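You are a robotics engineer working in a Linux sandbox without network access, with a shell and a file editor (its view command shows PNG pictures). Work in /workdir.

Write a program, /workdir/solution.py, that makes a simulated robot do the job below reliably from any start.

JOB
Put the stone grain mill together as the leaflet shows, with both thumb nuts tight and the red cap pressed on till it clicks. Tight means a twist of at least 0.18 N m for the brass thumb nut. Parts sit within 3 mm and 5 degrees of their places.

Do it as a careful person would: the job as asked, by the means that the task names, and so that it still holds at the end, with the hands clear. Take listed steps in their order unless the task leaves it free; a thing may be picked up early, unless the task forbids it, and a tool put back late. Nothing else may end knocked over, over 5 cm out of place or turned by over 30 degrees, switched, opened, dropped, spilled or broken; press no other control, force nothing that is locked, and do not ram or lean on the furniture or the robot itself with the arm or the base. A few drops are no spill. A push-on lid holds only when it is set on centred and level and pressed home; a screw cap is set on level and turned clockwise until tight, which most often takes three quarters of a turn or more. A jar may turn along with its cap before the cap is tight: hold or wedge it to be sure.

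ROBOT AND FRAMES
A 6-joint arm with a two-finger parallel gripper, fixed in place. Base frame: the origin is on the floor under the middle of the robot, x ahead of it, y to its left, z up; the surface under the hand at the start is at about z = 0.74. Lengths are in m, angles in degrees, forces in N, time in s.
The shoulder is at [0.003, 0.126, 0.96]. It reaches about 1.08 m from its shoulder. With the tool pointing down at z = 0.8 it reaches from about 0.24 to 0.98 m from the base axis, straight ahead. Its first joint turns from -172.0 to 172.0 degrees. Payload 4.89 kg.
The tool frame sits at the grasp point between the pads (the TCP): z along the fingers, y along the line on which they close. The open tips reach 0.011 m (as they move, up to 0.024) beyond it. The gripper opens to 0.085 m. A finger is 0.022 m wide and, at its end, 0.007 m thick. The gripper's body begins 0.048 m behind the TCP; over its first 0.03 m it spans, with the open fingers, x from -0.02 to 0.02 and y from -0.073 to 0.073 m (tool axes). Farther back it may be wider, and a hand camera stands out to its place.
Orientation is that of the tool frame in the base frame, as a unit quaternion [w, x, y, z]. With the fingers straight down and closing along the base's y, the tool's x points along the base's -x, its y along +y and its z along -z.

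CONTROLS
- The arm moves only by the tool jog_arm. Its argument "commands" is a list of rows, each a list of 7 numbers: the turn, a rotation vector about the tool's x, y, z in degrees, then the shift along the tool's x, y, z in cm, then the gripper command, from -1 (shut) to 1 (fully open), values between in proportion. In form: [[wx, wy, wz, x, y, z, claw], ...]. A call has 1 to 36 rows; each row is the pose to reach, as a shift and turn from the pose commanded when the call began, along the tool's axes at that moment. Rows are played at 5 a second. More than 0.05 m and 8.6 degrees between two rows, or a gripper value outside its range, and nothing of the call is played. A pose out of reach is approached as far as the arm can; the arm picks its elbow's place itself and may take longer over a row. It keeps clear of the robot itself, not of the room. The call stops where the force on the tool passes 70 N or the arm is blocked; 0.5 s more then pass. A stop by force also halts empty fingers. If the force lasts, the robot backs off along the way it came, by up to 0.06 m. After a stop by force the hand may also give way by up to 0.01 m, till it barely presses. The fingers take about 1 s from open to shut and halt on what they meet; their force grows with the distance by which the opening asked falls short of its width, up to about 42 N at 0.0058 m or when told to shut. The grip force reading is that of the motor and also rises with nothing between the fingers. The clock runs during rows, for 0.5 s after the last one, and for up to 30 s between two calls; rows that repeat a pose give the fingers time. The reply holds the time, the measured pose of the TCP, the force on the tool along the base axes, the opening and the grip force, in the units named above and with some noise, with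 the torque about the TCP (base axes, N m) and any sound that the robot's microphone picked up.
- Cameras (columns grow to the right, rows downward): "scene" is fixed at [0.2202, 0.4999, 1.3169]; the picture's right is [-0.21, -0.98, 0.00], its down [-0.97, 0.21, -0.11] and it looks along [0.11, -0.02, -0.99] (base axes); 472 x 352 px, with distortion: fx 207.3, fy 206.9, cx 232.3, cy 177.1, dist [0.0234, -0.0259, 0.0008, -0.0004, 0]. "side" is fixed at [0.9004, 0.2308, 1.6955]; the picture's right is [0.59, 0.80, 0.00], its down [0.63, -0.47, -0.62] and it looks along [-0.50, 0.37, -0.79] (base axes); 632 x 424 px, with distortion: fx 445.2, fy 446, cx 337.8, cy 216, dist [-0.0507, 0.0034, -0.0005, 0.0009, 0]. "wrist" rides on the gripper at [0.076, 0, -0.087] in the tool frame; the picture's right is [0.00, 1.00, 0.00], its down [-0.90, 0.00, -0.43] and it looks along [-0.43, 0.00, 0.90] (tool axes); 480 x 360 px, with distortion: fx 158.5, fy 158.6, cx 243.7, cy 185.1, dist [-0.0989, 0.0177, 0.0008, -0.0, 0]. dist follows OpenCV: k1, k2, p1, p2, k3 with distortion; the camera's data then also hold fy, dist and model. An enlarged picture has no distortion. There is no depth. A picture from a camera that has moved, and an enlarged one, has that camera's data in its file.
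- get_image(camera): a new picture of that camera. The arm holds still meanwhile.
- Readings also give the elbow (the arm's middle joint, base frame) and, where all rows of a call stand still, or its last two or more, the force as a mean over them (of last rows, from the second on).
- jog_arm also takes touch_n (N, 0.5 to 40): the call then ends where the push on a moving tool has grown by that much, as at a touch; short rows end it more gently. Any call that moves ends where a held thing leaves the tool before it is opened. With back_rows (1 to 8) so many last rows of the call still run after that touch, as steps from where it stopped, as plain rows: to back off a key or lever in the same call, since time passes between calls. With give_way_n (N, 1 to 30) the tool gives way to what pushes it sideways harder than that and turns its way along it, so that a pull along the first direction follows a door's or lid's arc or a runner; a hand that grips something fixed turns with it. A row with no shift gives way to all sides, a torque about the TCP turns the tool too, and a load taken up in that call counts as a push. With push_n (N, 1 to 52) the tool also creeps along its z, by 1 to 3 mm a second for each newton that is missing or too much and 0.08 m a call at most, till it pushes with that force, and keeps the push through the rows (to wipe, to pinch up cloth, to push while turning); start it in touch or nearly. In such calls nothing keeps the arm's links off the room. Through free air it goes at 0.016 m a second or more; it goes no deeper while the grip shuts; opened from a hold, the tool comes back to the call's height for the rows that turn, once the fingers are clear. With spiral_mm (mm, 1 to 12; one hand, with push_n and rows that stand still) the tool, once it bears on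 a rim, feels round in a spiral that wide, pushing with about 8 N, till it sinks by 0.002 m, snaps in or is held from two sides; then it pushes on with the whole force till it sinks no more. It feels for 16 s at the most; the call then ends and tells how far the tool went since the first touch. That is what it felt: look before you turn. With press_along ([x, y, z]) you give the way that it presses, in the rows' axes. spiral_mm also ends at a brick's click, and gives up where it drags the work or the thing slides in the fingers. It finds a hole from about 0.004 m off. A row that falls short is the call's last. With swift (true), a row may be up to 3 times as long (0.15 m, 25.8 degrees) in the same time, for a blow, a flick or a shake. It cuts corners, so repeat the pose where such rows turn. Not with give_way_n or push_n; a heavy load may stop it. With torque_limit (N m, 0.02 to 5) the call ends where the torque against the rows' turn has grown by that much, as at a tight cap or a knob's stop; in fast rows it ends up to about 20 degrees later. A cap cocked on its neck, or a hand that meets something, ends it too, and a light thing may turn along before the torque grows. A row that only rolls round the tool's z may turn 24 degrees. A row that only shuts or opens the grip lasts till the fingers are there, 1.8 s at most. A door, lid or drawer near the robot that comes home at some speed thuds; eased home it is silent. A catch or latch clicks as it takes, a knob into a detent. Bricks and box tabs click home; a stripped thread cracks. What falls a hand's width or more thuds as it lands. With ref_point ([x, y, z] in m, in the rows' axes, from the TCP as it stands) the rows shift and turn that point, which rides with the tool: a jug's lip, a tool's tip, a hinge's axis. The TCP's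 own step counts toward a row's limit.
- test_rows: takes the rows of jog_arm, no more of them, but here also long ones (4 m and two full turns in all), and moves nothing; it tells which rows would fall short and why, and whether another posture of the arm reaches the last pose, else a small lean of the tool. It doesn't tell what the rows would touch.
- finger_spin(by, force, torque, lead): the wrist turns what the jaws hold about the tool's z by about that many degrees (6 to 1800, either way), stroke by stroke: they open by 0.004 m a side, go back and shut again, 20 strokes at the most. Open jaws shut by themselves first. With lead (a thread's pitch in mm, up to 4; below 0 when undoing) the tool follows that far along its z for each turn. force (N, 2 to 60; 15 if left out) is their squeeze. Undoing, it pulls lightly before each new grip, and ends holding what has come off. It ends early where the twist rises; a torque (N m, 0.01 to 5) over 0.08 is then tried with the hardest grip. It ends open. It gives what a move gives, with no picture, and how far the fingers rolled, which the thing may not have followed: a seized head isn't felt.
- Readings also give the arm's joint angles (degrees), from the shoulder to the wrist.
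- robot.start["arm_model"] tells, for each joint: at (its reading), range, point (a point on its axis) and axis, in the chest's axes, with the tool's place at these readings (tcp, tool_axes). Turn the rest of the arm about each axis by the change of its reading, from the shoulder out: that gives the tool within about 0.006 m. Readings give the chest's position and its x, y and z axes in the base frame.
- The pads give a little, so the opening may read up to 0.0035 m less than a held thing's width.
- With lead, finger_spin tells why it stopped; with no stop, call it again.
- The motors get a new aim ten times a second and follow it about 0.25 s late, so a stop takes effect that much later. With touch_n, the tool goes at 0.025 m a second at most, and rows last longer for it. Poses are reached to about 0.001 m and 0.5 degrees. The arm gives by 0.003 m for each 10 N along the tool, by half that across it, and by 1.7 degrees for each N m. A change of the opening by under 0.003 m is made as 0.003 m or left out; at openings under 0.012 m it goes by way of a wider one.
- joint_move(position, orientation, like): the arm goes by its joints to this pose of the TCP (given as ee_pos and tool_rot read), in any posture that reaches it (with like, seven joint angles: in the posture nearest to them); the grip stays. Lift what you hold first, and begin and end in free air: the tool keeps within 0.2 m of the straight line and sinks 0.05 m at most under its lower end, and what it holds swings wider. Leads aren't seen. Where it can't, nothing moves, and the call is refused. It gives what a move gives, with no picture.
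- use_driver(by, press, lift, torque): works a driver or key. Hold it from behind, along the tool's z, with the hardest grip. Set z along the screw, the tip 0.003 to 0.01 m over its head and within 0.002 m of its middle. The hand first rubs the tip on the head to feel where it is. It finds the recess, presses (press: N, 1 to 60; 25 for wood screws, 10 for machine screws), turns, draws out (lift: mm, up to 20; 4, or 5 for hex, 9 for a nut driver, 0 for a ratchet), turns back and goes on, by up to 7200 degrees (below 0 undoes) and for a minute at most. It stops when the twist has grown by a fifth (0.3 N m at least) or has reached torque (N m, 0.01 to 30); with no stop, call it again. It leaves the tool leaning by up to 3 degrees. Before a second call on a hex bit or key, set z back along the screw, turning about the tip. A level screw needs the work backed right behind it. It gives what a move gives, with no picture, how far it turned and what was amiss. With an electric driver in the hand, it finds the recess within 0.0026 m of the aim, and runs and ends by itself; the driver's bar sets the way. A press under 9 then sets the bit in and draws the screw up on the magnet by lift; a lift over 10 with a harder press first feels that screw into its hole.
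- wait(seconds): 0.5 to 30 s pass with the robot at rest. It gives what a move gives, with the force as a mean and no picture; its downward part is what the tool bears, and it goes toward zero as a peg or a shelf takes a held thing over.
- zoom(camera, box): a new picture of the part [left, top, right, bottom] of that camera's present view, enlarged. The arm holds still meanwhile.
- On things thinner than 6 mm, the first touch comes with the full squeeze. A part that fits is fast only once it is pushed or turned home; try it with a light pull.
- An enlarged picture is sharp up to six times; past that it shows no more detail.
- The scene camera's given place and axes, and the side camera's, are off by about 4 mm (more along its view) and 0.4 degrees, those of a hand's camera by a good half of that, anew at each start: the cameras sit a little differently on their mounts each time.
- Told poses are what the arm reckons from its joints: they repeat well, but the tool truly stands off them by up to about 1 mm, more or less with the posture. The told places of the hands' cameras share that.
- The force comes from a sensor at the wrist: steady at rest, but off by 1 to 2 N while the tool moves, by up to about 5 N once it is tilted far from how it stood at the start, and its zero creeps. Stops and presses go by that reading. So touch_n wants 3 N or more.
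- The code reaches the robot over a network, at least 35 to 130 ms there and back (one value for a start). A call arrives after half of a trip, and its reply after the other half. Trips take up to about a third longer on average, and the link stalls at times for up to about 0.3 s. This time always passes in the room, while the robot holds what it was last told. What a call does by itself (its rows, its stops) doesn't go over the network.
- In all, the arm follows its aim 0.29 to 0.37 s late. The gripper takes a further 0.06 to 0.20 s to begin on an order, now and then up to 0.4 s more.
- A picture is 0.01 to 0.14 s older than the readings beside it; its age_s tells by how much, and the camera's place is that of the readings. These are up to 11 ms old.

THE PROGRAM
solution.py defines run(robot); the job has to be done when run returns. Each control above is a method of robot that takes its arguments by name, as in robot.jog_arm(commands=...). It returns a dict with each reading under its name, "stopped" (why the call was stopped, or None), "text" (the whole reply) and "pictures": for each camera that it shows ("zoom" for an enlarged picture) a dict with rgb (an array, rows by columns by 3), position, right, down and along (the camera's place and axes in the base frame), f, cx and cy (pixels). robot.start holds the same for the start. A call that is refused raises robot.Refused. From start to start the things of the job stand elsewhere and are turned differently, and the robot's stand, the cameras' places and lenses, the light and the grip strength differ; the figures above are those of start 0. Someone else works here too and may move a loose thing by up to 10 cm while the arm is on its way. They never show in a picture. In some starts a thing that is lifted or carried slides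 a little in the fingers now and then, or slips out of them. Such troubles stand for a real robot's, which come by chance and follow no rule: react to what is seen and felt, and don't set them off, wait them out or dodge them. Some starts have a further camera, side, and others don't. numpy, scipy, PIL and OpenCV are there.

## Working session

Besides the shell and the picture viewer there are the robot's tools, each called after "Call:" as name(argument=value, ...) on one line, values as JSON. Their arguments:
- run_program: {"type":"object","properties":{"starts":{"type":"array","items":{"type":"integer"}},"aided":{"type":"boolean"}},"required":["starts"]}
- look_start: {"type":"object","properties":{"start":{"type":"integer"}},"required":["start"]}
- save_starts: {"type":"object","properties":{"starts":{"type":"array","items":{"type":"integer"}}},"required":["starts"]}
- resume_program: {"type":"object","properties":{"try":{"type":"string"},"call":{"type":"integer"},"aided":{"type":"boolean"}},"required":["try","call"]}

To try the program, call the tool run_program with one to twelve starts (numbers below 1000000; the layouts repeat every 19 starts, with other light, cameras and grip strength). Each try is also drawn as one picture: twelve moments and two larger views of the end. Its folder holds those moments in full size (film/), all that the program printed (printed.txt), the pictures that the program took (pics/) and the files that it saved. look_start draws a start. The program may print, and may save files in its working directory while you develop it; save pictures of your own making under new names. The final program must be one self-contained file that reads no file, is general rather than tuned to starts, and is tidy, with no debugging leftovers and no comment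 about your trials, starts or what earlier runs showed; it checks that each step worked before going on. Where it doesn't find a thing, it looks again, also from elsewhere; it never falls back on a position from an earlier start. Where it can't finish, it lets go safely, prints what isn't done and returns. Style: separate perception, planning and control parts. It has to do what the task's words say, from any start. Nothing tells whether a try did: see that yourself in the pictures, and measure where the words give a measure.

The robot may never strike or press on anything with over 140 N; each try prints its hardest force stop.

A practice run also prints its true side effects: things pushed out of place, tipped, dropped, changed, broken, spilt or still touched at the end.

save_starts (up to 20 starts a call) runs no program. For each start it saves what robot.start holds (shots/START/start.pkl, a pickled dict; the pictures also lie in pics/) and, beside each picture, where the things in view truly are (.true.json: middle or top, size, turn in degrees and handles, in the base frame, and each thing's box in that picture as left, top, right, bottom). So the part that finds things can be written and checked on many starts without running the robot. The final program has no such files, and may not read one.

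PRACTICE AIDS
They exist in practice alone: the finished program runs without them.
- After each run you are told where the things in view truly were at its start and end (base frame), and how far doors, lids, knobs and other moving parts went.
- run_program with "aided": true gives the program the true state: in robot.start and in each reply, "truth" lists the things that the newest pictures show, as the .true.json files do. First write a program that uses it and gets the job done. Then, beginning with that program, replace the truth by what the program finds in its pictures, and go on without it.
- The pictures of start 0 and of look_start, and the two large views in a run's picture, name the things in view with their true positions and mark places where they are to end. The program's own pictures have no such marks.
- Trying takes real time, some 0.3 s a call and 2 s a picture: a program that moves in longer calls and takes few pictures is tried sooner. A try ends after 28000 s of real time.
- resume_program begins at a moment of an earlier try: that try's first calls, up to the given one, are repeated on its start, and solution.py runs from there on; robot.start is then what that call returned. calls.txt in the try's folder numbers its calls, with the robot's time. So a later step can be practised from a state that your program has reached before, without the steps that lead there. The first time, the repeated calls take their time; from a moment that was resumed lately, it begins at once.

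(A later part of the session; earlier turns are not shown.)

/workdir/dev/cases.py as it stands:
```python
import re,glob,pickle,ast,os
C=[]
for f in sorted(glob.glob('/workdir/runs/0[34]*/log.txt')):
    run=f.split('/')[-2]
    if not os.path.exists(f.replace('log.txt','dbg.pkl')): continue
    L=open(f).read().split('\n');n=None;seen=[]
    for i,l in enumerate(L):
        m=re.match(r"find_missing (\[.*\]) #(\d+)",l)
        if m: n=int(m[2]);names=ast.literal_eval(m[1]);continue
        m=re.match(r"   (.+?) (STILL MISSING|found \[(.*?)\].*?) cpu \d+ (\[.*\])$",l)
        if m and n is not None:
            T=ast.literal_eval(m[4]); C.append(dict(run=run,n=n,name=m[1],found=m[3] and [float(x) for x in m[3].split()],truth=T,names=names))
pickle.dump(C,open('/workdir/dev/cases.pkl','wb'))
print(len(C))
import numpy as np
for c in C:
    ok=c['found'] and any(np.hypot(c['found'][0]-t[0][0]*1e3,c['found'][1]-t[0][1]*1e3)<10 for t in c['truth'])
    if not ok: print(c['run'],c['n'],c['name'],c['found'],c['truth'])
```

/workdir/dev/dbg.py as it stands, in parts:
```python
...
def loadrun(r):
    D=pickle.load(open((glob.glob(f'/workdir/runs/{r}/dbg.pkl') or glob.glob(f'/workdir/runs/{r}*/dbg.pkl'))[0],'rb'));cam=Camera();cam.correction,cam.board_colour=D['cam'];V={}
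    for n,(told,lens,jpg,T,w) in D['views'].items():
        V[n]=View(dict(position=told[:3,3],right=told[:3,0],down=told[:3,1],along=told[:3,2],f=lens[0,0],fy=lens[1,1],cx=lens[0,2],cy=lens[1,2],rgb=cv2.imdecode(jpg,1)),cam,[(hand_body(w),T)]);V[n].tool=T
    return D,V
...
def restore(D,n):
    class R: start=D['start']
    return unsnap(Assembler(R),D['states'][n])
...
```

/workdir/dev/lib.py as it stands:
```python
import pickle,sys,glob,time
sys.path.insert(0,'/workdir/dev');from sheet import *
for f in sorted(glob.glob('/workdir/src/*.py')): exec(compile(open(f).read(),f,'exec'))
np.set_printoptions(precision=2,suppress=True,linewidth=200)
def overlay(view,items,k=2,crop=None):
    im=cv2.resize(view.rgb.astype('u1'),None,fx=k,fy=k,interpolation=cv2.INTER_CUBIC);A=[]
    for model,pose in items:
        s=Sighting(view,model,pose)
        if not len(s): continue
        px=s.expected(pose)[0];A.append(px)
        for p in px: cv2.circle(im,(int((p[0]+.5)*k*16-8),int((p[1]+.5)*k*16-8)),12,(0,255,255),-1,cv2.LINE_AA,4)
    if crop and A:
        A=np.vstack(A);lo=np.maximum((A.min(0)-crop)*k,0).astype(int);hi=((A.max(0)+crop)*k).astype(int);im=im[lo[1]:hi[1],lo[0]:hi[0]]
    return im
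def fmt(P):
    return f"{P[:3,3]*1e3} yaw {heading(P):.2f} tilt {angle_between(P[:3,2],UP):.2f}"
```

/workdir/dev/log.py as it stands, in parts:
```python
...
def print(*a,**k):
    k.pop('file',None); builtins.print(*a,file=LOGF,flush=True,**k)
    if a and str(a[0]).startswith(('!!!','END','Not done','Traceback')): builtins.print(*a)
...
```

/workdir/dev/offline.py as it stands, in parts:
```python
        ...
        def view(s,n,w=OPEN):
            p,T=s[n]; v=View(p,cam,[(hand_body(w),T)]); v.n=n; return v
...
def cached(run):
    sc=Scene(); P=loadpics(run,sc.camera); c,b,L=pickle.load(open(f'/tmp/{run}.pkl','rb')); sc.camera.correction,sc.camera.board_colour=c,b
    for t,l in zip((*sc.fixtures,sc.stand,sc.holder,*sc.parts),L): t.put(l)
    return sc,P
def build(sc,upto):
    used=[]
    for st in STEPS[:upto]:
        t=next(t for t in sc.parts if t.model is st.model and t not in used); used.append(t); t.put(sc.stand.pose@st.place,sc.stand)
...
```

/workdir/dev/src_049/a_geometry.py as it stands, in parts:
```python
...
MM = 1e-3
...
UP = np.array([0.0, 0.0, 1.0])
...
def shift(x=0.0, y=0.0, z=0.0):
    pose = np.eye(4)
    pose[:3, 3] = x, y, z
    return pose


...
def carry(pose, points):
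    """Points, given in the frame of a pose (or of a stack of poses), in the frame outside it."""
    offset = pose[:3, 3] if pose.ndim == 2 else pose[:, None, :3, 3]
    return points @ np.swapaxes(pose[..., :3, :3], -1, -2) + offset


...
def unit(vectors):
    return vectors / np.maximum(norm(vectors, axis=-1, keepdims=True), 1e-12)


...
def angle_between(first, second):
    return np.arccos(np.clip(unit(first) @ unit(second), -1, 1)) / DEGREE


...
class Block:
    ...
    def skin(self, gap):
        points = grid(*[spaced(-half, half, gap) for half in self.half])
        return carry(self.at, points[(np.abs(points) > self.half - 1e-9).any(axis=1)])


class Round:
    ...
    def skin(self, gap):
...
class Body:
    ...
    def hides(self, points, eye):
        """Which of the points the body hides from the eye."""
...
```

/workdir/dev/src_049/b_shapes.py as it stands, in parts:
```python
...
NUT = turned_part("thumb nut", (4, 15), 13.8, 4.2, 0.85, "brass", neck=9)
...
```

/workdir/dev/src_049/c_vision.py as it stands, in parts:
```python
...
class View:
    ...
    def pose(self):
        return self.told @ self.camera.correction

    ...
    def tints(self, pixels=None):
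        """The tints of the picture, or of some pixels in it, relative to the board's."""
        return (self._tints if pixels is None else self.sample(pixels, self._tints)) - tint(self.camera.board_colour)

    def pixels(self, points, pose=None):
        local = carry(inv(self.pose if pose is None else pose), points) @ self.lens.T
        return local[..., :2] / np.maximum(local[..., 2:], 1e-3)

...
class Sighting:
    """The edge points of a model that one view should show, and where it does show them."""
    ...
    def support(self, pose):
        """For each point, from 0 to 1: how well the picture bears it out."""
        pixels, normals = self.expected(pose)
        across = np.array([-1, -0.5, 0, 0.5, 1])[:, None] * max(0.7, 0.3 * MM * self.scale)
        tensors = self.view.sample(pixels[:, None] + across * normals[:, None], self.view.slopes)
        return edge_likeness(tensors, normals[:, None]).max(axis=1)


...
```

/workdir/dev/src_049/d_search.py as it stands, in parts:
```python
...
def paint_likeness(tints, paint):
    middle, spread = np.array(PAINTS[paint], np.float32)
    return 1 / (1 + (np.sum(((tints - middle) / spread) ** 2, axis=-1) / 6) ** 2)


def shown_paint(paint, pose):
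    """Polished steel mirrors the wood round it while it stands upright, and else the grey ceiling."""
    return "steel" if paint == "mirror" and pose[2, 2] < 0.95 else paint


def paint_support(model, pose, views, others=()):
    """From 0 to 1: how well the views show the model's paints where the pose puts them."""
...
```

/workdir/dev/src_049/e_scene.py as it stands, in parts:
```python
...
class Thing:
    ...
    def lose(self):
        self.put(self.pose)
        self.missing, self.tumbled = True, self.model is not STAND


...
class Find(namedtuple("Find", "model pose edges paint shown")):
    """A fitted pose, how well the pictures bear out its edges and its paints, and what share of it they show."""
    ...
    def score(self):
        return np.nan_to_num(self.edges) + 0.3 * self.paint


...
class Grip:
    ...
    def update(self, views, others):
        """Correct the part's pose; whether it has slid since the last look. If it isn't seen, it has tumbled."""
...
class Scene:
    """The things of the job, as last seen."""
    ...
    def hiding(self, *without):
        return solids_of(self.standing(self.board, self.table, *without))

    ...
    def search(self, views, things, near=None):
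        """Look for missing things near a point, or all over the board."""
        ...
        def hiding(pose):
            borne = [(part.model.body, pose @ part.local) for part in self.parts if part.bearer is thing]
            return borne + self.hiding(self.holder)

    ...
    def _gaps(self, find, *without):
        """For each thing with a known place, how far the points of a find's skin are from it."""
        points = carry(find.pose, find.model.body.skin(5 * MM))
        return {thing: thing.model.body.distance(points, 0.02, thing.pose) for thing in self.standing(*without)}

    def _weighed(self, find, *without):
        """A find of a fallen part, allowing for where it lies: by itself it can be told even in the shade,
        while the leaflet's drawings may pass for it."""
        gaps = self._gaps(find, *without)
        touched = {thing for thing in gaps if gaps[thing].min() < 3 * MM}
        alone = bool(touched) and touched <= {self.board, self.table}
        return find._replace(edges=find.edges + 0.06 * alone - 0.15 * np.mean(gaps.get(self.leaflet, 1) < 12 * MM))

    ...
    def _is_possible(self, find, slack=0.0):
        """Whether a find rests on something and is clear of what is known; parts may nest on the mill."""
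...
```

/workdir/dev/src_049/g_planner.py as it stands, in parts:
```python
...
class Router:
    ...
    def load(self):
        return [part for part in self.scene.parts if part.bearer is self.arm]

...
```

```bash
cd /workdir; cp dev/bench.pkl dev/bench_old.pkl; python3 dev/cases.py | tail -12 | cut -c1-200; time python3 dev/bench.py > /tmp/bench_list.txt; wc -l /tmp/bench_list.txt; python3 -c "
import pickle,collections
B=pickle.load(open('dev/bench.pkl','rb'));O=pickle.load(open('dev/bench_old.pkl','rb'));print(len(B),collections.Counter(b[0]['name'] for b in B),collections.Counter(b[0]['run'][:3] for b in B))
print(all((a[0]['run'],a[0]['n'])==(b[0]['run'],b[0]['n']) for a,b in zip(B,O)))"
```

```text
046_start217 145 spindle [597.89, 764.67, 0.59] [([0.228, 0.804, 0.746], 91)]
046_start217 161 spindle [625.81, 761.08, -7.77] [([0.228, 0.804, 0.746], 91)]
046_start217 177 spindle [611.25, 802.82, 62.94] [([0.228, 0.804, 0.746], 91)]
046_start218 93 bronze bush None [([0.343, 0.59, 0.765], 74)]
046_start218 129 bronze bush None [([0.343, 0.59, 0.765], 74)]
046_start218 165 bronze bush [693.97, 934.49, 11.31] [([0.343, 0.59, 0.765], 74)]
046_start218 208 bronze bush [581.98, 948.05, 8.87] [([0.343, 0.59, 0.765], 74)]
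046_start218 223 bronze bush [428.58, 762.34, 71.49] [([0.343, 0.59, 0.765], 74)]
046_start218 236 bronze bush [591.68, 940.72, 18.63] [([0.343, 0.59, 0.765], 74)]
046_start218 251 bronze bush [563.21, 937.07, 12.76] [([0.343, 0.59, 0.765], 74)]
048_start222 295 spindle [123.61, 670.98, 41.33] [([0.108, 0.672, 0.763], 104)]
048_start227 234 spindle [-20.52, 782.74, 25.93] [([-0.054, 0.788, 0.763], 104)]
164 /tmp/bench_list.txt
164 Counter({'thumb nut': 28, 'sleeve': 20, 'spindle': 17, 'bronze bush': 16, 'bed stone': 14, 'bridge bar': 12, 'crank': 12, 'hopper': 11, 'white ring': 8, 'casing': 8, 'runner stone': 8, 'red cap': 5, 'flour catcher': 5}) Counter({'048': 73, '031': 35, '043': 13, '040': 10, '039': 8, '046': 8, '034': 7, '035': 5, '038': 5})
True
real	0m24.714s
user	0m20.563s
sys	0m3.591s
```

```bash
cd /workdir; export OMP_NUM_THREADS=1 OPENBLAS_NUM_THREADS=1; I=$(seq 91 163); (python3 dev/bench2.py 0 2 b $I > /tmp/b0.txt 2>&1 &); python3 dev/bench2.py 1 2 b $I > /tmp/b1.txt 2>&1; sleep 20; cat /tmp/b0.txt /tmp/b1.txt | grep -v " ok " 
```

```text
Still running in the background as job /tmp/bash_jobs.1000/1e1b1ac5ae0d (pid 19036).
```

```bash
cd /workdir; cat > dev/feat.py <<'E'
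exec(open('/workdir/dev/bench.py').read().split("\nif __name__")[0])
cv2.setNumThreads(1)
def feats(S,model,pose,vs,others):
    sup=[];sil=[];halo=[];inner=[];shown=0
    paints={shown_paint(p,pose) for p,_ in model.dabs}
    like=lambda v,pts: np.max([paint_likeness(v.tints(v.pixels(carry(pose,pts))),p) for p in paints],axis=0)
    for v in vs:
        s=Sighting(v,model,pose,others); shown=max(shown,len(s))
        if len(s)<12: continue
        eye=carry(inv(pose),v.eye); u=s.support(pose); sup.append(u)
        aside=unit(np.cross(s.points-eye,s.tangents))
        for side in (1,-1):
            free=~model.body.hides(2*(s.points+side*aside*.8*MM)-eye,eye)
            if free.any():
                sil.append(u[free]); halo.append(like(v,s.points[free]+side*aside[free]*2.5*MM)); inner.append(like(v,s.points[free]-side*aside[free]*1.5*MM))
    m=lambda a:float(np.concatenate(a).mean()) if a else 0.
    f=Find(model,pose,m(sup),paint_support(model,pose,vs,others),shown/sum(len(e[0]) for e in model.edges))
    g=S._gaps(f); names={t:t.model.name for t in g}
    return dict(pose=pose,e=f.edges,p=f.paint,s=f.shown,sil=m(sil),halo=m(halo),inner=m(inner),poss=S._is_possible(f),w=S._weighed(f).edges-f.edges,
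        gaps={names[t]:(g[t].min(),np.mean(g[t]<0),np.mean(g[t]<-2*MM)) for t in g if g[t].min()<.012},low=carry(pose,model.body.skin(5*MM))[:,2].min()-S.ground)
if __name__=='__main__':
    k,K=int(sys.argv[1]),int(sys.argv[2])
    B=pickle.load(open('/workdir/dev/bench.pkl','rb'));R=dict(sum([pickle.load(open(f,'rb')) for f in glob.glob('/tmp/bench_[ab]_*.pkl')],[]));OUT={}
    for i in sorted(R):
        if i%K!=k: continue
        c,P,tilt,ns=B[i];D,V=loadrun(c['run']);S=restore(D,c['n']).scene;vs=[V[n] for n in ns]
        th=[t for t in S.missing if t.model.name==c['name']][0];others=S.hiding(S.holder);L=[];done=[]
        for r in sorted(R[i],key=lambda r:-(np.nan_to_num(r[1])+.3*r[2])):
            if not(r[1]>.33 and r[2]>.15 and r[3]>.1) or any(np.abs(r[0]-p).max()<1e-4 for p in done): continue
            done.append(r[0]);d=feats(S,th.model,r[0],vs,others);d['d']=r[5];d['tilt']=angle_between(r[0][:3,2],UP);L.append(d)
        OUT[i]=(c['run'],c['name'],tilt,L)
    pickle.dump(OUT,open(f'/tmp/feat_{k}.pkl','wb'))
E
```

```text
(no output)
```

```bash
cd /workdir; while pgrep -f bench2.py >/dev/null; do sleep 5; done; cat /tmp/b0.txt /tmp/b1.txt | wc -l; cat /tmp/b0.txt /tmp/b1.txt | grep -v " ok "; export OMP_NUM_THREADS=1 OPENBLAS_NUM_THREADS=1; (python3 dev/feat.py 0 2 > /tmp/f0.txt 2>&1 &); time python3 dev/feat.py 1 2; while pgrep -f feat.py >/dev/null; do sleep 3; done; cat /tmp/f0.txt
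```

```text
73
128 048_start227 spindle 104 FALSE 120 | true e0.52 p0.49 s0.86  | false e0.52 p0.58 s0.74  [-399.  133.   26.] 46s
99 048_start222 spindle 104 FALSE 70 | true e0.55 p0.63 s0.85 IMPOSSIBLE | false e0.49 p0.61 s0.72  [-195.  165.   18.] 56s
real	2m15.163s
user	2m7.840s
sys	0m4.959s
```

```bash
cd /workdir; cat > /tmp/d.py <<'E'
exec(open('/workdir/dev/feat.py').read().split("\nif __name__")[0])
exec(open('/workdir/dev/offline.py').read().split("\n",1)[1])
sc,P=cached('050_start1022'); build(sc,12); cv2.setNumThreads(2)
nut=[t for t in sc.parts if t.model is NUT][1]; mid=np.array([.726,.431,.766]); OUT={}
for k,ns in enumerate(([758,760,762],[774,776,778],[780,782,784,786,788,790,792],[859,861,863],[801,803,805],[886,888,890],[815,817,819])):
    V=[P.view(n) for n in ns]; nut.lose(); nut.local=shift(.723,.413,.80); F=[]
    _f=Scene._finds
    def f2(s,t,poses,views):
        r=_f(s,t,poses,views); F.extend(r); return r
    Scene._finds=f2
    c=V[0].pose; last=c[:3,3]+c[:3,2]*0  
    rays=[(v.eye,unit(v.pose[:3,:3]@inv(v.lens)@[v.rgb.shape[1]/2,v.rgb.shape[0]/2,1])) for v in V]
    last=np.mean([e+r*(sc.ground-e[2])/r[2] for e,r in rays],axis=0)
    sc.search(V,[nut],last if len(ns)==3 else None); Scene._finds=_f; print(ns,last,nut.missing,nut.middle*1e3,flush=True); nut.missing=True
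    L=[]
    for f in F:
        if f.edges>.33 and f.paint>.15 and f.shown>.1:
            d=feats(sc,NUT,f.pose,V,sc.hiding(sc.holder)); d['d']=norm(carry(f.pose,NUT.body.middle)-mid); d['tilt']=angle_between(f.pose[:3,2],UP); L.append(d)
    OUT[1000+k]=('1022','thumb nut',90,L)
pickle.dump(OUT,open('/tmp/feat_9.pkl','wb'))
E
time python3 /tmp/d.py
cat > dev/feat2.py <<'E'
import pickle,glob,numpy as np,collections
C={}
for f in glob.glob('/tmp/feat_*.pkl'): C.update(pickle.load(open(f,'rb')))
REV={'sleeve','white ring','casing','bridge bar','bed stone'}
def good(name,tilt,d):
    dt=abs(d['tilt']-tilt)
    if name in REV: dt=min(dt,abs(180-d['tilt']-tilt))
    return d['d']<.0045 and dt<15
def tell(name,d): return d['s']>(.35 if name=='spindle' else .2)
def report(plain,score,verbose=True):
    res=collections.Counter();M=[];nf=0
    for i in sorted(C):
        run,name,tilt,L=C[i]
        ok=[d for d in L if d['poss'] and tell(name,d) and plain(name,d)]
        g=max([d for d in ok if good(name,tilt,d)],key=lambda d:score(name,d),default=None)
        b=max(ok,key=lambda d:score(name,d),default=None); f=max([d for d in ok if d['d']>.02],key=lambda d:score(name,d),default=None)
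        r='none' if b is None else 'good' if good(name,tilt,b) else 'near' if b['d']<.02 else 'FALSE'
        res[r]+=1; nf+=f is not None
        s=lambda d:'-' if d is None else f"{score(name,d):.2f} e{d['e']:.2f} sil{d['sil']:.2f} p{d['p']:.2f} in{d['inner']:.2f} h{d['halo']:.2f} low{d['low']*1e3:.0f} d{d['d']*1e3:.0f} t{d['tilt']:.0f} {'' if d['poss'] else 'IMP'}"
        if verbose and (r!='good' or verbose>1 and f is not None):
            g=g or max([d for d in L if good(name,tilt,d)],key=lambda d:score(name,d),default=None)
            print(i,run[-7:],name[:8],tilt,r,'|G',s(g),'|B',s(b if r!='good' else f))
    print(dict(res),'cases with a false candidate',nf)
if __name__=='__main__':
    report(lambda n,d:d['e']+d['w']+.1*(n=='spindle')>.5 and d['p']>.25,lambda n,d:d['e']+d['w']+.3*d['p'])
    for name in sorted({c[1] for c in C.values()}):
        G=[max([d for d in c[3] if good(name,c[2],d)],key=lambda d:d['e']+.3*d['p'],default=None) for c in C.values() if c[1]==name]
        F=[max([d for d in c[3] if d['d']>.02 and d['poss'] and tell(name,d) and d['p']>.25],key=lambda d:d['e']+.3*d['p'],default=None) for c in C.values() if c[1]==name]
        q=lambda A,k,ps:'/'.join('%.2f'%x for x in np.percentile([d[k] for d in A if d],ps)) if any(A) else '-'
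        print(f"{name:13}",'G',*[f"{k} {q(G,k,(0,50))}" for k in('e','sil','p','inner')],'halo',q(G,'halo',(50,100)),'| F',sum(map(bool,F)),*[f"{k} {q(F,k,(50,100))}" for k in('e','sil','p','inner')],'halo',q(F,'halo',(0,50)))
E
python3 dev/feat2.py
```

```text
[758, 760, 762] [0.73 0.43 0.75] False [727.5  429.26 747.64]
[774, 776, 778] [0.81 0.63 0.75] False [726.12 429.32 760.81]
[780, 782, 784, 786, 788, 790, 792] [0.41 0.53 0.75] False [726.99 432.28 757.09]
[859, 861, 863] [0.81 0.55 0.75] False [725.93 429.92 760.37]
[801, 803, 805] [0.38 0.62 0.75] False [374.44 565.26 883.85]
[886, 888, 890] [0.42 0.66 0.75] False [340.65 577.96 838.08]
[815, 817, 819] [0.56 0.73 0.75] False [445.79 601.71 888.08]
6 tart117 thumb nu 133 near |G - |B 0.59 e0.50 sil0.53 p0.27 in0.14 h0.08 low131 d2 t180 
14 tart120 casing 90 none |G - |B -
18 tart121 hopper 47 none |G - |B -
24 tart123 thumb nu 180 near |G 0.91 e0.65 sil0.73 p0.66 in0.67 h0.20 low-1 d1 t173  |B 0.99 e0.72 sil0.73 p0.69 in0.67 h0.20 low-2 d1 t0 
36 tart128 thumb nu 180 near |G 0.96 e0.68 sil0.71 p0.72 in0.81 h0.17 low0 d1 t180  |B 1.05 e0.76 sil0.75 p0.75 in0.80 h0.17 low-3 d1 t5 
37 tart128 thumb nu 180 near |G 0.88 e0.67 sil0.77 p0.49 in0.53 h0.17 low0 d2 t179  |B 0.99 e0.78 sil0.79 p0.51 in0.55 h0.17 low-6 d5 t0 
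41 tart133 spindle 0 FALSE |G - |B 0.57 e0.38 sil0.39 p0.43 in0.48 h0.31 low-12 d499 t91 
45 tart149 thumb nu 180 near |G 0.84 e0.68 sil0.76 p0.52 in0.56 h0.16 low2 d3 t180  |B 1.01 e0.78 sil0.77 p0.57 in0.55 h0.15 low-2 d1 t4 
75 tart208 thumb nu 180 near |G 0.93 e0.64 sil0.68 p0.77 in0.83 h0.26 low0 d1 t180  |B 1.05 e0.75 sil0.72 p0.80 in0.82 h0.23 low-1 d1 t0 
89 tart219 spindle 92 near |G 0.83 e0.54 sil0.60 p0.78 in0.73 h0.38 low-8 d1 t86  |B 0.84 e0.54 sil0.59 p0.80 in0.71 h0.39 low-14 d8 t102 
99 tart222 spindle 104 near |G 0.74 e0.56 sil0.62 p0.59 in0.63 h0.23 low-18 d2 t107  |B 0.75 e0.50 sil0.56 p0.61 in0.53 h0.22 low-14 d14 t70 
128 tart227 spindle 104 FALSE |G 0.67 e0.52 sil0.57 p0.49 in0.60 h0.22 low-15 d1 t105  |B 0.69 e0.45 sil0.48 p0.58 in0.44 h0.28 low-19 d37 t120 
140 tart229 bronze b 180 near |G 0.95 e0.68 sil0.64 p0.71 in0.79 h0.25 low1 d2 t180  |B 0.95 e0.68 sil0.68 p0.70 in0.70 h0.25 low-7 d5 t7 
1000 1022 thumb nu 90 near |G 0.66 e0.42 sil0.47 p0.63 in0.70 h0.16 low-0 d1 t90  |B 0.67 e0.45 sil0.49 p0.53 in0.52 h0.31 low-12 d19 t0 
1001 1022 thumb nu 90 near |G 0.77 e0.49 sil0.62 p0.72 in0.81 h0.14 low0 d0 t90  |B 0.77 e0.49 sil0.61 p0.74 in0.81 h0.14 low-5 d5 t90 
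1002 1022 thumb nu 90 FALSE |G 0.72 e0.45 sil0.46 p0.70 in0.73 h0.17 low0 d0 t89  |B 0.74 e0.63 sil0.71 p0.38 in0.38 h0.26 low137 d417 t93 
1003 1022 thumb nu 90 near |G 0.73 e0.49 sil0.56 p0.59 in0.65 h0.11 low0 d0 t90  |B 0.75 e0.50 sil0.55 p0.62 in0.66 h0.12 low-6 d6 t90 
1004 1022 thumb nu 90 FALSE |G - |B 0.69 e0.59 sil0.55 p0.31 in0.35 h0.21 low118 d463 t82 
1005 1022 thumb nu 90 FALSE |G - |B 0.79 e0.58 sil0.64 p0.70 in0.67 h0.56 low82 d420 t90 
1006 1022 thumb nu 90 FALSE |G - |B 0.67 e0.51 sil0.42 p0.53 in0.77 h0.54 low125 d350 t80 
{'good': 151, 'near': 12, 'none': 2, 'FALSE': 6} cases with a false candidate 45
bed stone     G e 0.58/0.65 sil 0.51/0.59 p 0.75/0.79 inner 0.56/0.69 halo 0.40/0.51 | F 8 e 0.44/0.48 sil 0.43/0.53 p 0.85/0.89 inner 0.63/0.73 halo 0.44/0.49
bridge bar    G e 0.73/0.78 sil 0.74/0.80 p 0.45/0.58 inner 0.55/0.76 halo 0.15/0.32 | F 12 e 0.39/0.47 sil 0.49/0.59 p 0.45/0.58 inner 0.42/0.63 halo 0.17/0.30
bronze bush   G e 0.49/0.73 sil 0.52/0.69 p 0.60/0.66 inner 0.62/0.73 halo 0.24/0.69 | F 16 e 0.44/0.63 sil 0.36/0.71 p 0.67/0.80 inner 0.68/0.80 halo 0.14/0.58
casing        G e 0.70/0.71 sil 0.64/0.67 p 0.56/0.66 inner 0.74/0.86 halo 0.37/0.43 | F 5 e 0.38/0.49 sil 0.40/0.50 p 0.58/0.70 inner 0.65/0.83 halo 0.40/0.65
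crank         G e 0.60/0.66 sil 0.62/0.69 p 0.59/0.66 inner 0.69/0.76 halo 0.62/0.77 | F 12 e 0.39/0.47 sil 0.42/0.45 p 0.61/0.67 inner 0.69/0.83 halo 0.39/0.66
flour catcher G e 0.68/0.69 sil 0.57/0.61 p 0.64/0.71 inner 0.79/0.84 halo 0.38/0.38 | F 3 e 0.63/0.63 sil 0.49/0.53 p 0.67/0.67 inner 0.64/0.66 halo 0.33/0.36
hopper        G e 0.78/0.79 sil 0.80/0.83 p 0.84/0.87 inner 0.88/0.94 halo 0.22/0.34 | F 2 e 0.32/0.37 sil 0.33/0.33 p 0.57/0.80 inner 0.42/0.56 halo 0.21/0.33
red cap       G e 0.78/0.79 sil 0.81/0.82 p 0.40/0.52 inner 0.59/0.67 halo 0.07/0.10 | F 1 e 0.28/0.28 sil 0.34/0.34 p 0.26/0.26 inner 0.25/0.25 halo 0.19/0.19
runner stone  G e 0.62/0.67 sil 0.46/0.53 p 0.71/0.77 inner 0.82/0.89 halo 0.50/0.62 | F 8 e 0.53/0.54 sil 0.57/0.65 p 0.53/0.66 inner 0.33/0.69 halo 0.03/0.09
sleeve        G e 0.68/0.79 sil 0.73/0.84 p 0.55/0.72 inner 0.66/0.78 halo 0.23/0.52 | F 20 e 0.42/0.56 sil 0.44/0.61 p 0.59/0.81 inner 0.63/0.75 halo 0.24/0.36
spindle       G e 0.50/0.56 sil 0.52/0.60 p 0.49/0.73 inner 0.53/0.70 halo 0.36/0.95 | F 17 e 0.43/0.54 sil 0.46/0.59 p 0.71/0.94 inner 0.69/0.94 halo 0.11/0.44
thumb nut     G e 0.42/0.74 sil 0.46/0.74 p 0.47/0.59 inner 0.50/0.59 halo 0.18/0.26 | F 31 e 0.45/0.63 sil 0.46/0.71 p 0.54/0.81 inner 0.53/0.77 halo 0.21/0.33
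white ring    G e 0.79/0.82 sil 0.77/0.80 p 0.49/0.79 inner 0.72/0.96 halo 0.18/0.21 | F 8 e 0.47/0.58 sil 0.47/0.59 p 0.41/0.75 inner 0.44/0.71 halo 0.21/0.23
real	2m35.058s
user	2m33.988s
sys	0m1.040s
```

```bash
cd /workdir; cat > /tmp/e.py <<'E'
exec(open('/workdir/dev/feat2.py').read().split("if __name__")[0])
from scipy.optimize import minimize
def sink(d): return max([0]+[1e3*(.001-d['gaps'][k][0]) for k in('board','table') if k in d['gaps']])
def deep(d): return max([0]+[1e3*(-.001-v[0]) for k,v in d['gaps'].items() if k not in('board','table')])
def hover(d): return max(min([v[0]-.002*(k in('board','table')) for k,v in d['gaps'].items()]+[.012])*1e3-1.5,0)
def alone(d): 
    t={k for k,v in d['gaps'].items() if v[0]<.003}; return float(bool(t) and t<={'board','table'})
FE=dict(e=lambda n,d:d['e'],sil=lambda n,d:d['sil'],p=lambda n,d:d['p'],inner=lambda n,d:d['inner'],halo=lambda n,d:d['halo'],sink=lambda n,d:sink(d)/10,deep=lambda n,d:min(deep(d),6)/10,hover=lambda n,d:hover(d)/10,alone=lambda n,d:alone(d),leaf=lambda n,d:d['w']-.06*alone(d),s=lambda n,d:d['s'])
def fitw(keys):
    X=[]
    for run,name,tilt,L in C.values():
        L=[d for d in L if d['poss'] and tell(name,d)]; y=np.array([good(name,tilt,d) for d in L])
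        if y.any() and not y.all(): X.append((np.array([[FE[k](name,d) for k in keys] for d in L]),y))
    from scipy.special import logsumexp
    def loss(w): return sum(np.logaddexp(0,logsumexp((x@w)[~y])-np.max((x@w)[y])) for x,y in X)+.002*w@w
    r=minimize(loss,np.r_[20,np.zeros(len(keys)-1)],method='Powell'); print('%.1f'%r.fun,dict(zip(keys,(r.x/r.x[0]).round(2))),'wrong',sum(np.max((x@r.x)[~y])>np.max((x@r.x)[y]) for x,y in X),len(X))
for keys in (['e','p','alone','leaf'],['e','p','alone','leaf','sink'],['e','p','alone','leaf','sink','hover','deep'],['e','p','alone','leaf','sink','halo'],['e','p','alone','leaf','sink','halo','inner'],['e','p','alone','leaf','sink','sil'],list(FE)): fitw(keys)
E
time python3 /tmp/e.py
```

```text
56.1 {'e': np.float64(1.0), 'p': np.float64(0.32), 'alone': np.float64(0.07), 'leaf': np.float64(0.11)} wrong 13 158
48.4 {'e': np.float64(1.0), 'p': np.float64(0.32), 'alone': np.float64(0.08), 'leaf': np.float64(0.15), 'sink': np.float64(-0.15)} wrong 7 158
42.9 {'e': np.float64(1.0), 'p': np.float64(0.38), 'alone': np.float64(0.02), 'leaf': np.float64(0.18), 'sink': np.float64(-0.15), 'hover': np.float64(-0.65), 'deep': np.float64(-0.08)} wrong 8 158
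46.6 {'e': np.float64(1.0), 'p': np.float64(0.4), 'alone': np.float64(0.09), 'leaf': np.float64(0.09), 'sink': np.float64(-0.15), 'halo': np.float64(-0.19)} wrong 7 158
37.1 {'e': np.float64(1.0), 'p': np.float64(-0.22), 'alone': np.float64(0.06), 'leaf': np.float64(0.08), 'sink': np.float64(-0.15), 'halo': np.float64(-0.2), 'inner': np.float64(0.68)} wrong 8 158
44.4 {'e': np.float64(1.0), 'p': np.float64(0.76), 'alone': np.float64(0.15), 'leaf': np.float64(0.21), 'sink': np.float64(-0.29), 'sil': np.float64(1.15)} wrong 9 158
21.7 {'e': np.float64(1.0), 'sil': np.float64(0.35), 'p': np.float64(0.17), 'inner': np.float64(0.74), 'halo': np.float64(-0.57), 'sink': np.float64(-0.18), 'deep': np.float64(-0.08), 'hover': np.float64(-0.74), 'alone': np.float64(-0.05), 'leaf': np.float64(0.01), 's': np.float64(0.21)} wrong 4 158
real	0m23.500s
user	0m23.440s
sys	0m0.071s
```

```bash
cd /workdir; cat > /tmp/e.py <<'E'
exec(open('/workdir/dev/feat2.py').read().split("if __name__")[0])
def sink(d): return max([0]+[1e3*(.0005-d['gaps'][k][0]) for k in('board','table') if k in d['gaps']])
def sink2(d): return max([0]+[1e3*(.0-v[0]) for k,v in d['gaps'].items() if k in('board','table')])
def alone(d): 
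    t={k for k,v in d['gaps'].items() if v[0]<.003}; return float(bool(t) and t<={'board','table'})
for al,a,b,k,v in ((.06,0,0,0,0),(.06,0,0,.015,0),(.06,.2,.04,.015,0),(.06,.2,.06,.015,0),(.06,.3,.09,.015,0),(.04,.3,.07,.015,0),(.06,.3,.07,.02,0),(.06,.4,.1,.02,0),(.06,.25,.06,.02,2)):
    W=lambda n,d:d['e']+d['w']+(al-.06)*alone(d)+a*(d['inner']-d['halo'])-b-k*sink(d)
    print(al,a,b,k,end=' ')
    G=sorted(round(max([W(c[1],d)+.1*(c[1]=='spindle') for d in c[3] if good(c[1],c[2],d)]),2) for c in C.values() if any(good(c[1],c[2],d) for d in c[3]))
    print([float(g) for g in G[:10]],end=' ')
    report(lambda n,d:W(n,d)+.1*(n=='spindle')>.5 and d['p']>.25,lambda n,d:W(n,d)+.3*d['p'],v//2)
E
python3 /tmp/e.py
```

```text
0.06 0 0 0 [0.48, 0.51, 0.55, 0.55, 0.55, 0.56, 0.6, 0.62, 0.62, 0.62] {'good': 151, 'near': 12, 'none': 2, 'FALSE': 6} cases with a false candidate 45
0.06 0 0 0.015 [0.48, 0.51, 0.52, 0.55, 0.55, 0.55, 0.56, 0.58, 0.6, 0.62] {'good': 154, 'near': 8, 'none': 3, 'FALSE': 6} cases with a false candidate 45
0.06 0.2 0.04 0.015 [0.54, 0.55, 0.59, 0.59, 0.59, 0.61, 0.61, 0.61, 0.61, 0.61] {'good': 157, 'none': 3, 'near': 6, 'FALSE': 5} cases with a false candidate 42
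0.06 0.2 0.06 0.015 [0.52, 0.53, 0.57, 0.57, 0.57, 0.59, 0.59, 0.59, 0.59, 0.59] {'good': 157, 'none': 5, 'near': 6, 'FALSE': 3} cases with a false candidate 32
0.06 0.3 0.09 0.015 [0.54, 0.54, 0.55, 0.55, 0.56, 0.56, 0.56, 0.58, 0.58, 0.59] {'good': 156, 'none': 5, 'near': 6, 'FALSE': 4} cases with a false candidate 26
0.04 0.3 0.07 0.015 [0.55, 0.56, 0.56, 0.57, 0.58, 0.58, 0.58, 0.58, 0.59, 0.6] {'good': 156, 'none': 4, 'near': 6, 'FALSE': 5} cases with a false candidate 37
0.06 0.3 0.07 0.02 [0.52, 0.56, 0.57, 0.57, 0.58, 0.58, 0.58, 0.6, 0.6, 0.6] {'good': 156, 'none': 4, 'near': 6, 'FALSE': 5} cases with a false candidate 39
0.06 0.4 0.1 0.02 [0.53, 0.53, 0.54, 0.55, 0.55, 0.55, 0.57, 0.57, 0.58, 0.59] {'good': 156, 'none': 4, 'near': 6, 'FALSE': 5} cases with a false candidate 35
0.06 0.25 0.06 0.02 [0.52, 0.55, 0.57, 0.58, 0.59, 0.59, 0.59, 0.59, 0.6, 0.6] 6 tart117 thumb nu 133 none |G - |B -
14 tart120 casing 90 none |G - |B -
18 tart121 hopper 47 none |G - |B -
24 tart123 thumb nu 180 near |G 0.97 e0.65 sil0.73 p0.66 in0.67 h0.20 low-1 d1 t173  |B 1.04 e0.72 sil0.72 p0.69 in0.68 h0.18 low-2 d1 t11 
36 tart128 thumb nu 180 near |G 1.06 e0.68 sil0.71 p0.72 in0.81 h0.17 low0 d1 t180  |B 1.13 e0.76 sil0.75 p0.75 in0.79 h0.17 low-2 d1 t0 
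37 tart128 thumb nu 180 near |G 0.91 e0.67 sil0.77 p0.49 in0.53 h0.17 low0 d2 t179  |B 1.00 e0.77 sil0.79 p0.50 in0.49 h0.16 low-0 d2 t0 
41 tart133 spindle 0 none |G - |B -
45 tart149 thumb nu 180 near |G 0.88 e0.68 sil0.76 p0.52 in0.56 h0.16 low2 d3 t180  |B 1.05 e0.78 sil0.77 p0.56 in0.55 h0.16 low-1 d1 t0 
75 tart208 thumb nu 180 near |G 1.01 e0.64 sil0.68 p0.77 in0.83 h0.26 low0 d1 t180  |B 1.13 e0.75 sil0.72 p0.80 in0.82 h0.23 low-1 d1 t0 
99 tart222 spindle 104 near |G 0.67 e0.56 sil0.62 p0.59 in0.63 h0.23 low-18 d2 t107  |B 0.74 e0.50 sil0.56 p0.61 in0.53 h0.22 low-14 d14 t70 
128 tart227 spindle 104 FALSE |G 0.56 e0.52 sil0.57 p0.49 in0.60 h0.22 low-15 d1 t105  |B 0.67 e0.44 sil0.45 p0.53 in0.51 h0.23 low-11 d34 t110 
148 tart230 bronze b 180 FALSE |G 0.86 e0.69 sil0.64 p0.65 in0.68 h0.55 low62 d1 t180  |B 0.88 e0.63 sil0.71 p0.58 in0.68 h0.14 low20 d318 t180 
1004 1022 thumb nu 90 FALSE |G - |B 0.66 e0.59 sil0.55 p0.31 in0.35 h0.21 low118 d463 t82 
1005 1022 thumb nu 90 FALSE |G - |B 0.76 e0.58 sil0.64 p0.70 in0.67 h0.56 low82 d420 t90 
1006 1022 thumb nu 90 FALSE |G - |B 0.67 e0.51 sil0.42 p0.53 in0.77 h0.54 low125 d350 t80 
{'good': 156, 'none': 4, 'near': 6, 'FALSE': 5} cases with a false candidate 40
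```

```bash
cd /workdir && ls dev src runs | head -120 && wc -l src/*.py && cat dev/build.sh
```

```text
dev:
alib.py
base.py
bench.pkl
bench.py
bench2.py
bench3.py
bench_old.pkl
build.sh
cal2.pkl
cal4.pkl
cal_all.pkl
cases.pkl
cases.py
dbg.py
dims.py
dims3.py
ed.py
feat.py
feat2.py
fit0.py
kin.py
leaf_all.pkl
lib.py
log.py
mosaic.py
offline.py
old_b_models.py
pics.py
rests.py
resume.py
scene0.pkl
scene1.pkl
scene10.pkl
scene11.pkl
scene12.pkl
scene13.pkl
scene14.pkl
scene15.pkl
scene16.pkl
scene17.pkl
scene18.pkl
scene2.pkl
scene3.pkl
scene4.pkl
scene5.pkl
scene6.pkl
scene7.pkl
scene8.pkl
scene9.pkl
scenes.py
searches.py
sheet.py
src_023
src_026
src_027
src_028
src_031
src_034
src_035
src_039
src_041
src_045
src_047
src_049
surveys.py
t183.py
t201.py
t202.py
t203.py
t204.py
t205.py
t206.py
t207.py
t208.py
t_board.py
t_board2.py
t_c1.py
t_c2.py
t_c3.py
t_c4.py
t_c5.py
t_cal.py
t_dims1.py
t_dims2.py
t_edges.py
t_fallen.py
t_fetch.py
t_find.py
t_grip.py
t_hand.py
t_hand2.py
t_kin.py
t_l.py
t_leaf.py
t_map.py
t_nan.py
t_ortho.py
t_paint.py
t_plan.py
t_plan2.py
t_plan3.py
t_plan4.py
t_scene.py
t_show.py
t_show2.py
t_stand.py
t_stats.py
t_world.py
tab.py
truths.py
unsnap.py
x1.py
x10.py
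x11.py
x12.py
x13.py
x2.py
x3.py
x4.py
    10 src/0_head.py
   202 src/a_geometry.py
   212 src/b_shapes.py
   221 src/c_vision.py
   178 src/d_search.py
   377 src/e_scene.py
   114 src/f_kinematics.py
   526 src/g_planner.py
   113 src/h_arm.py
   296 src/i_worker.py
   224 src/j_job.py
  2473 total
#!/bin/bash
# usage: build.sh [extra dev files...]
cd /workdir; cat src/*.py "$@" > solution.py; python3 -c "import ast;ast.parse(open('solution.py').read())"; wc -l solution.py
```

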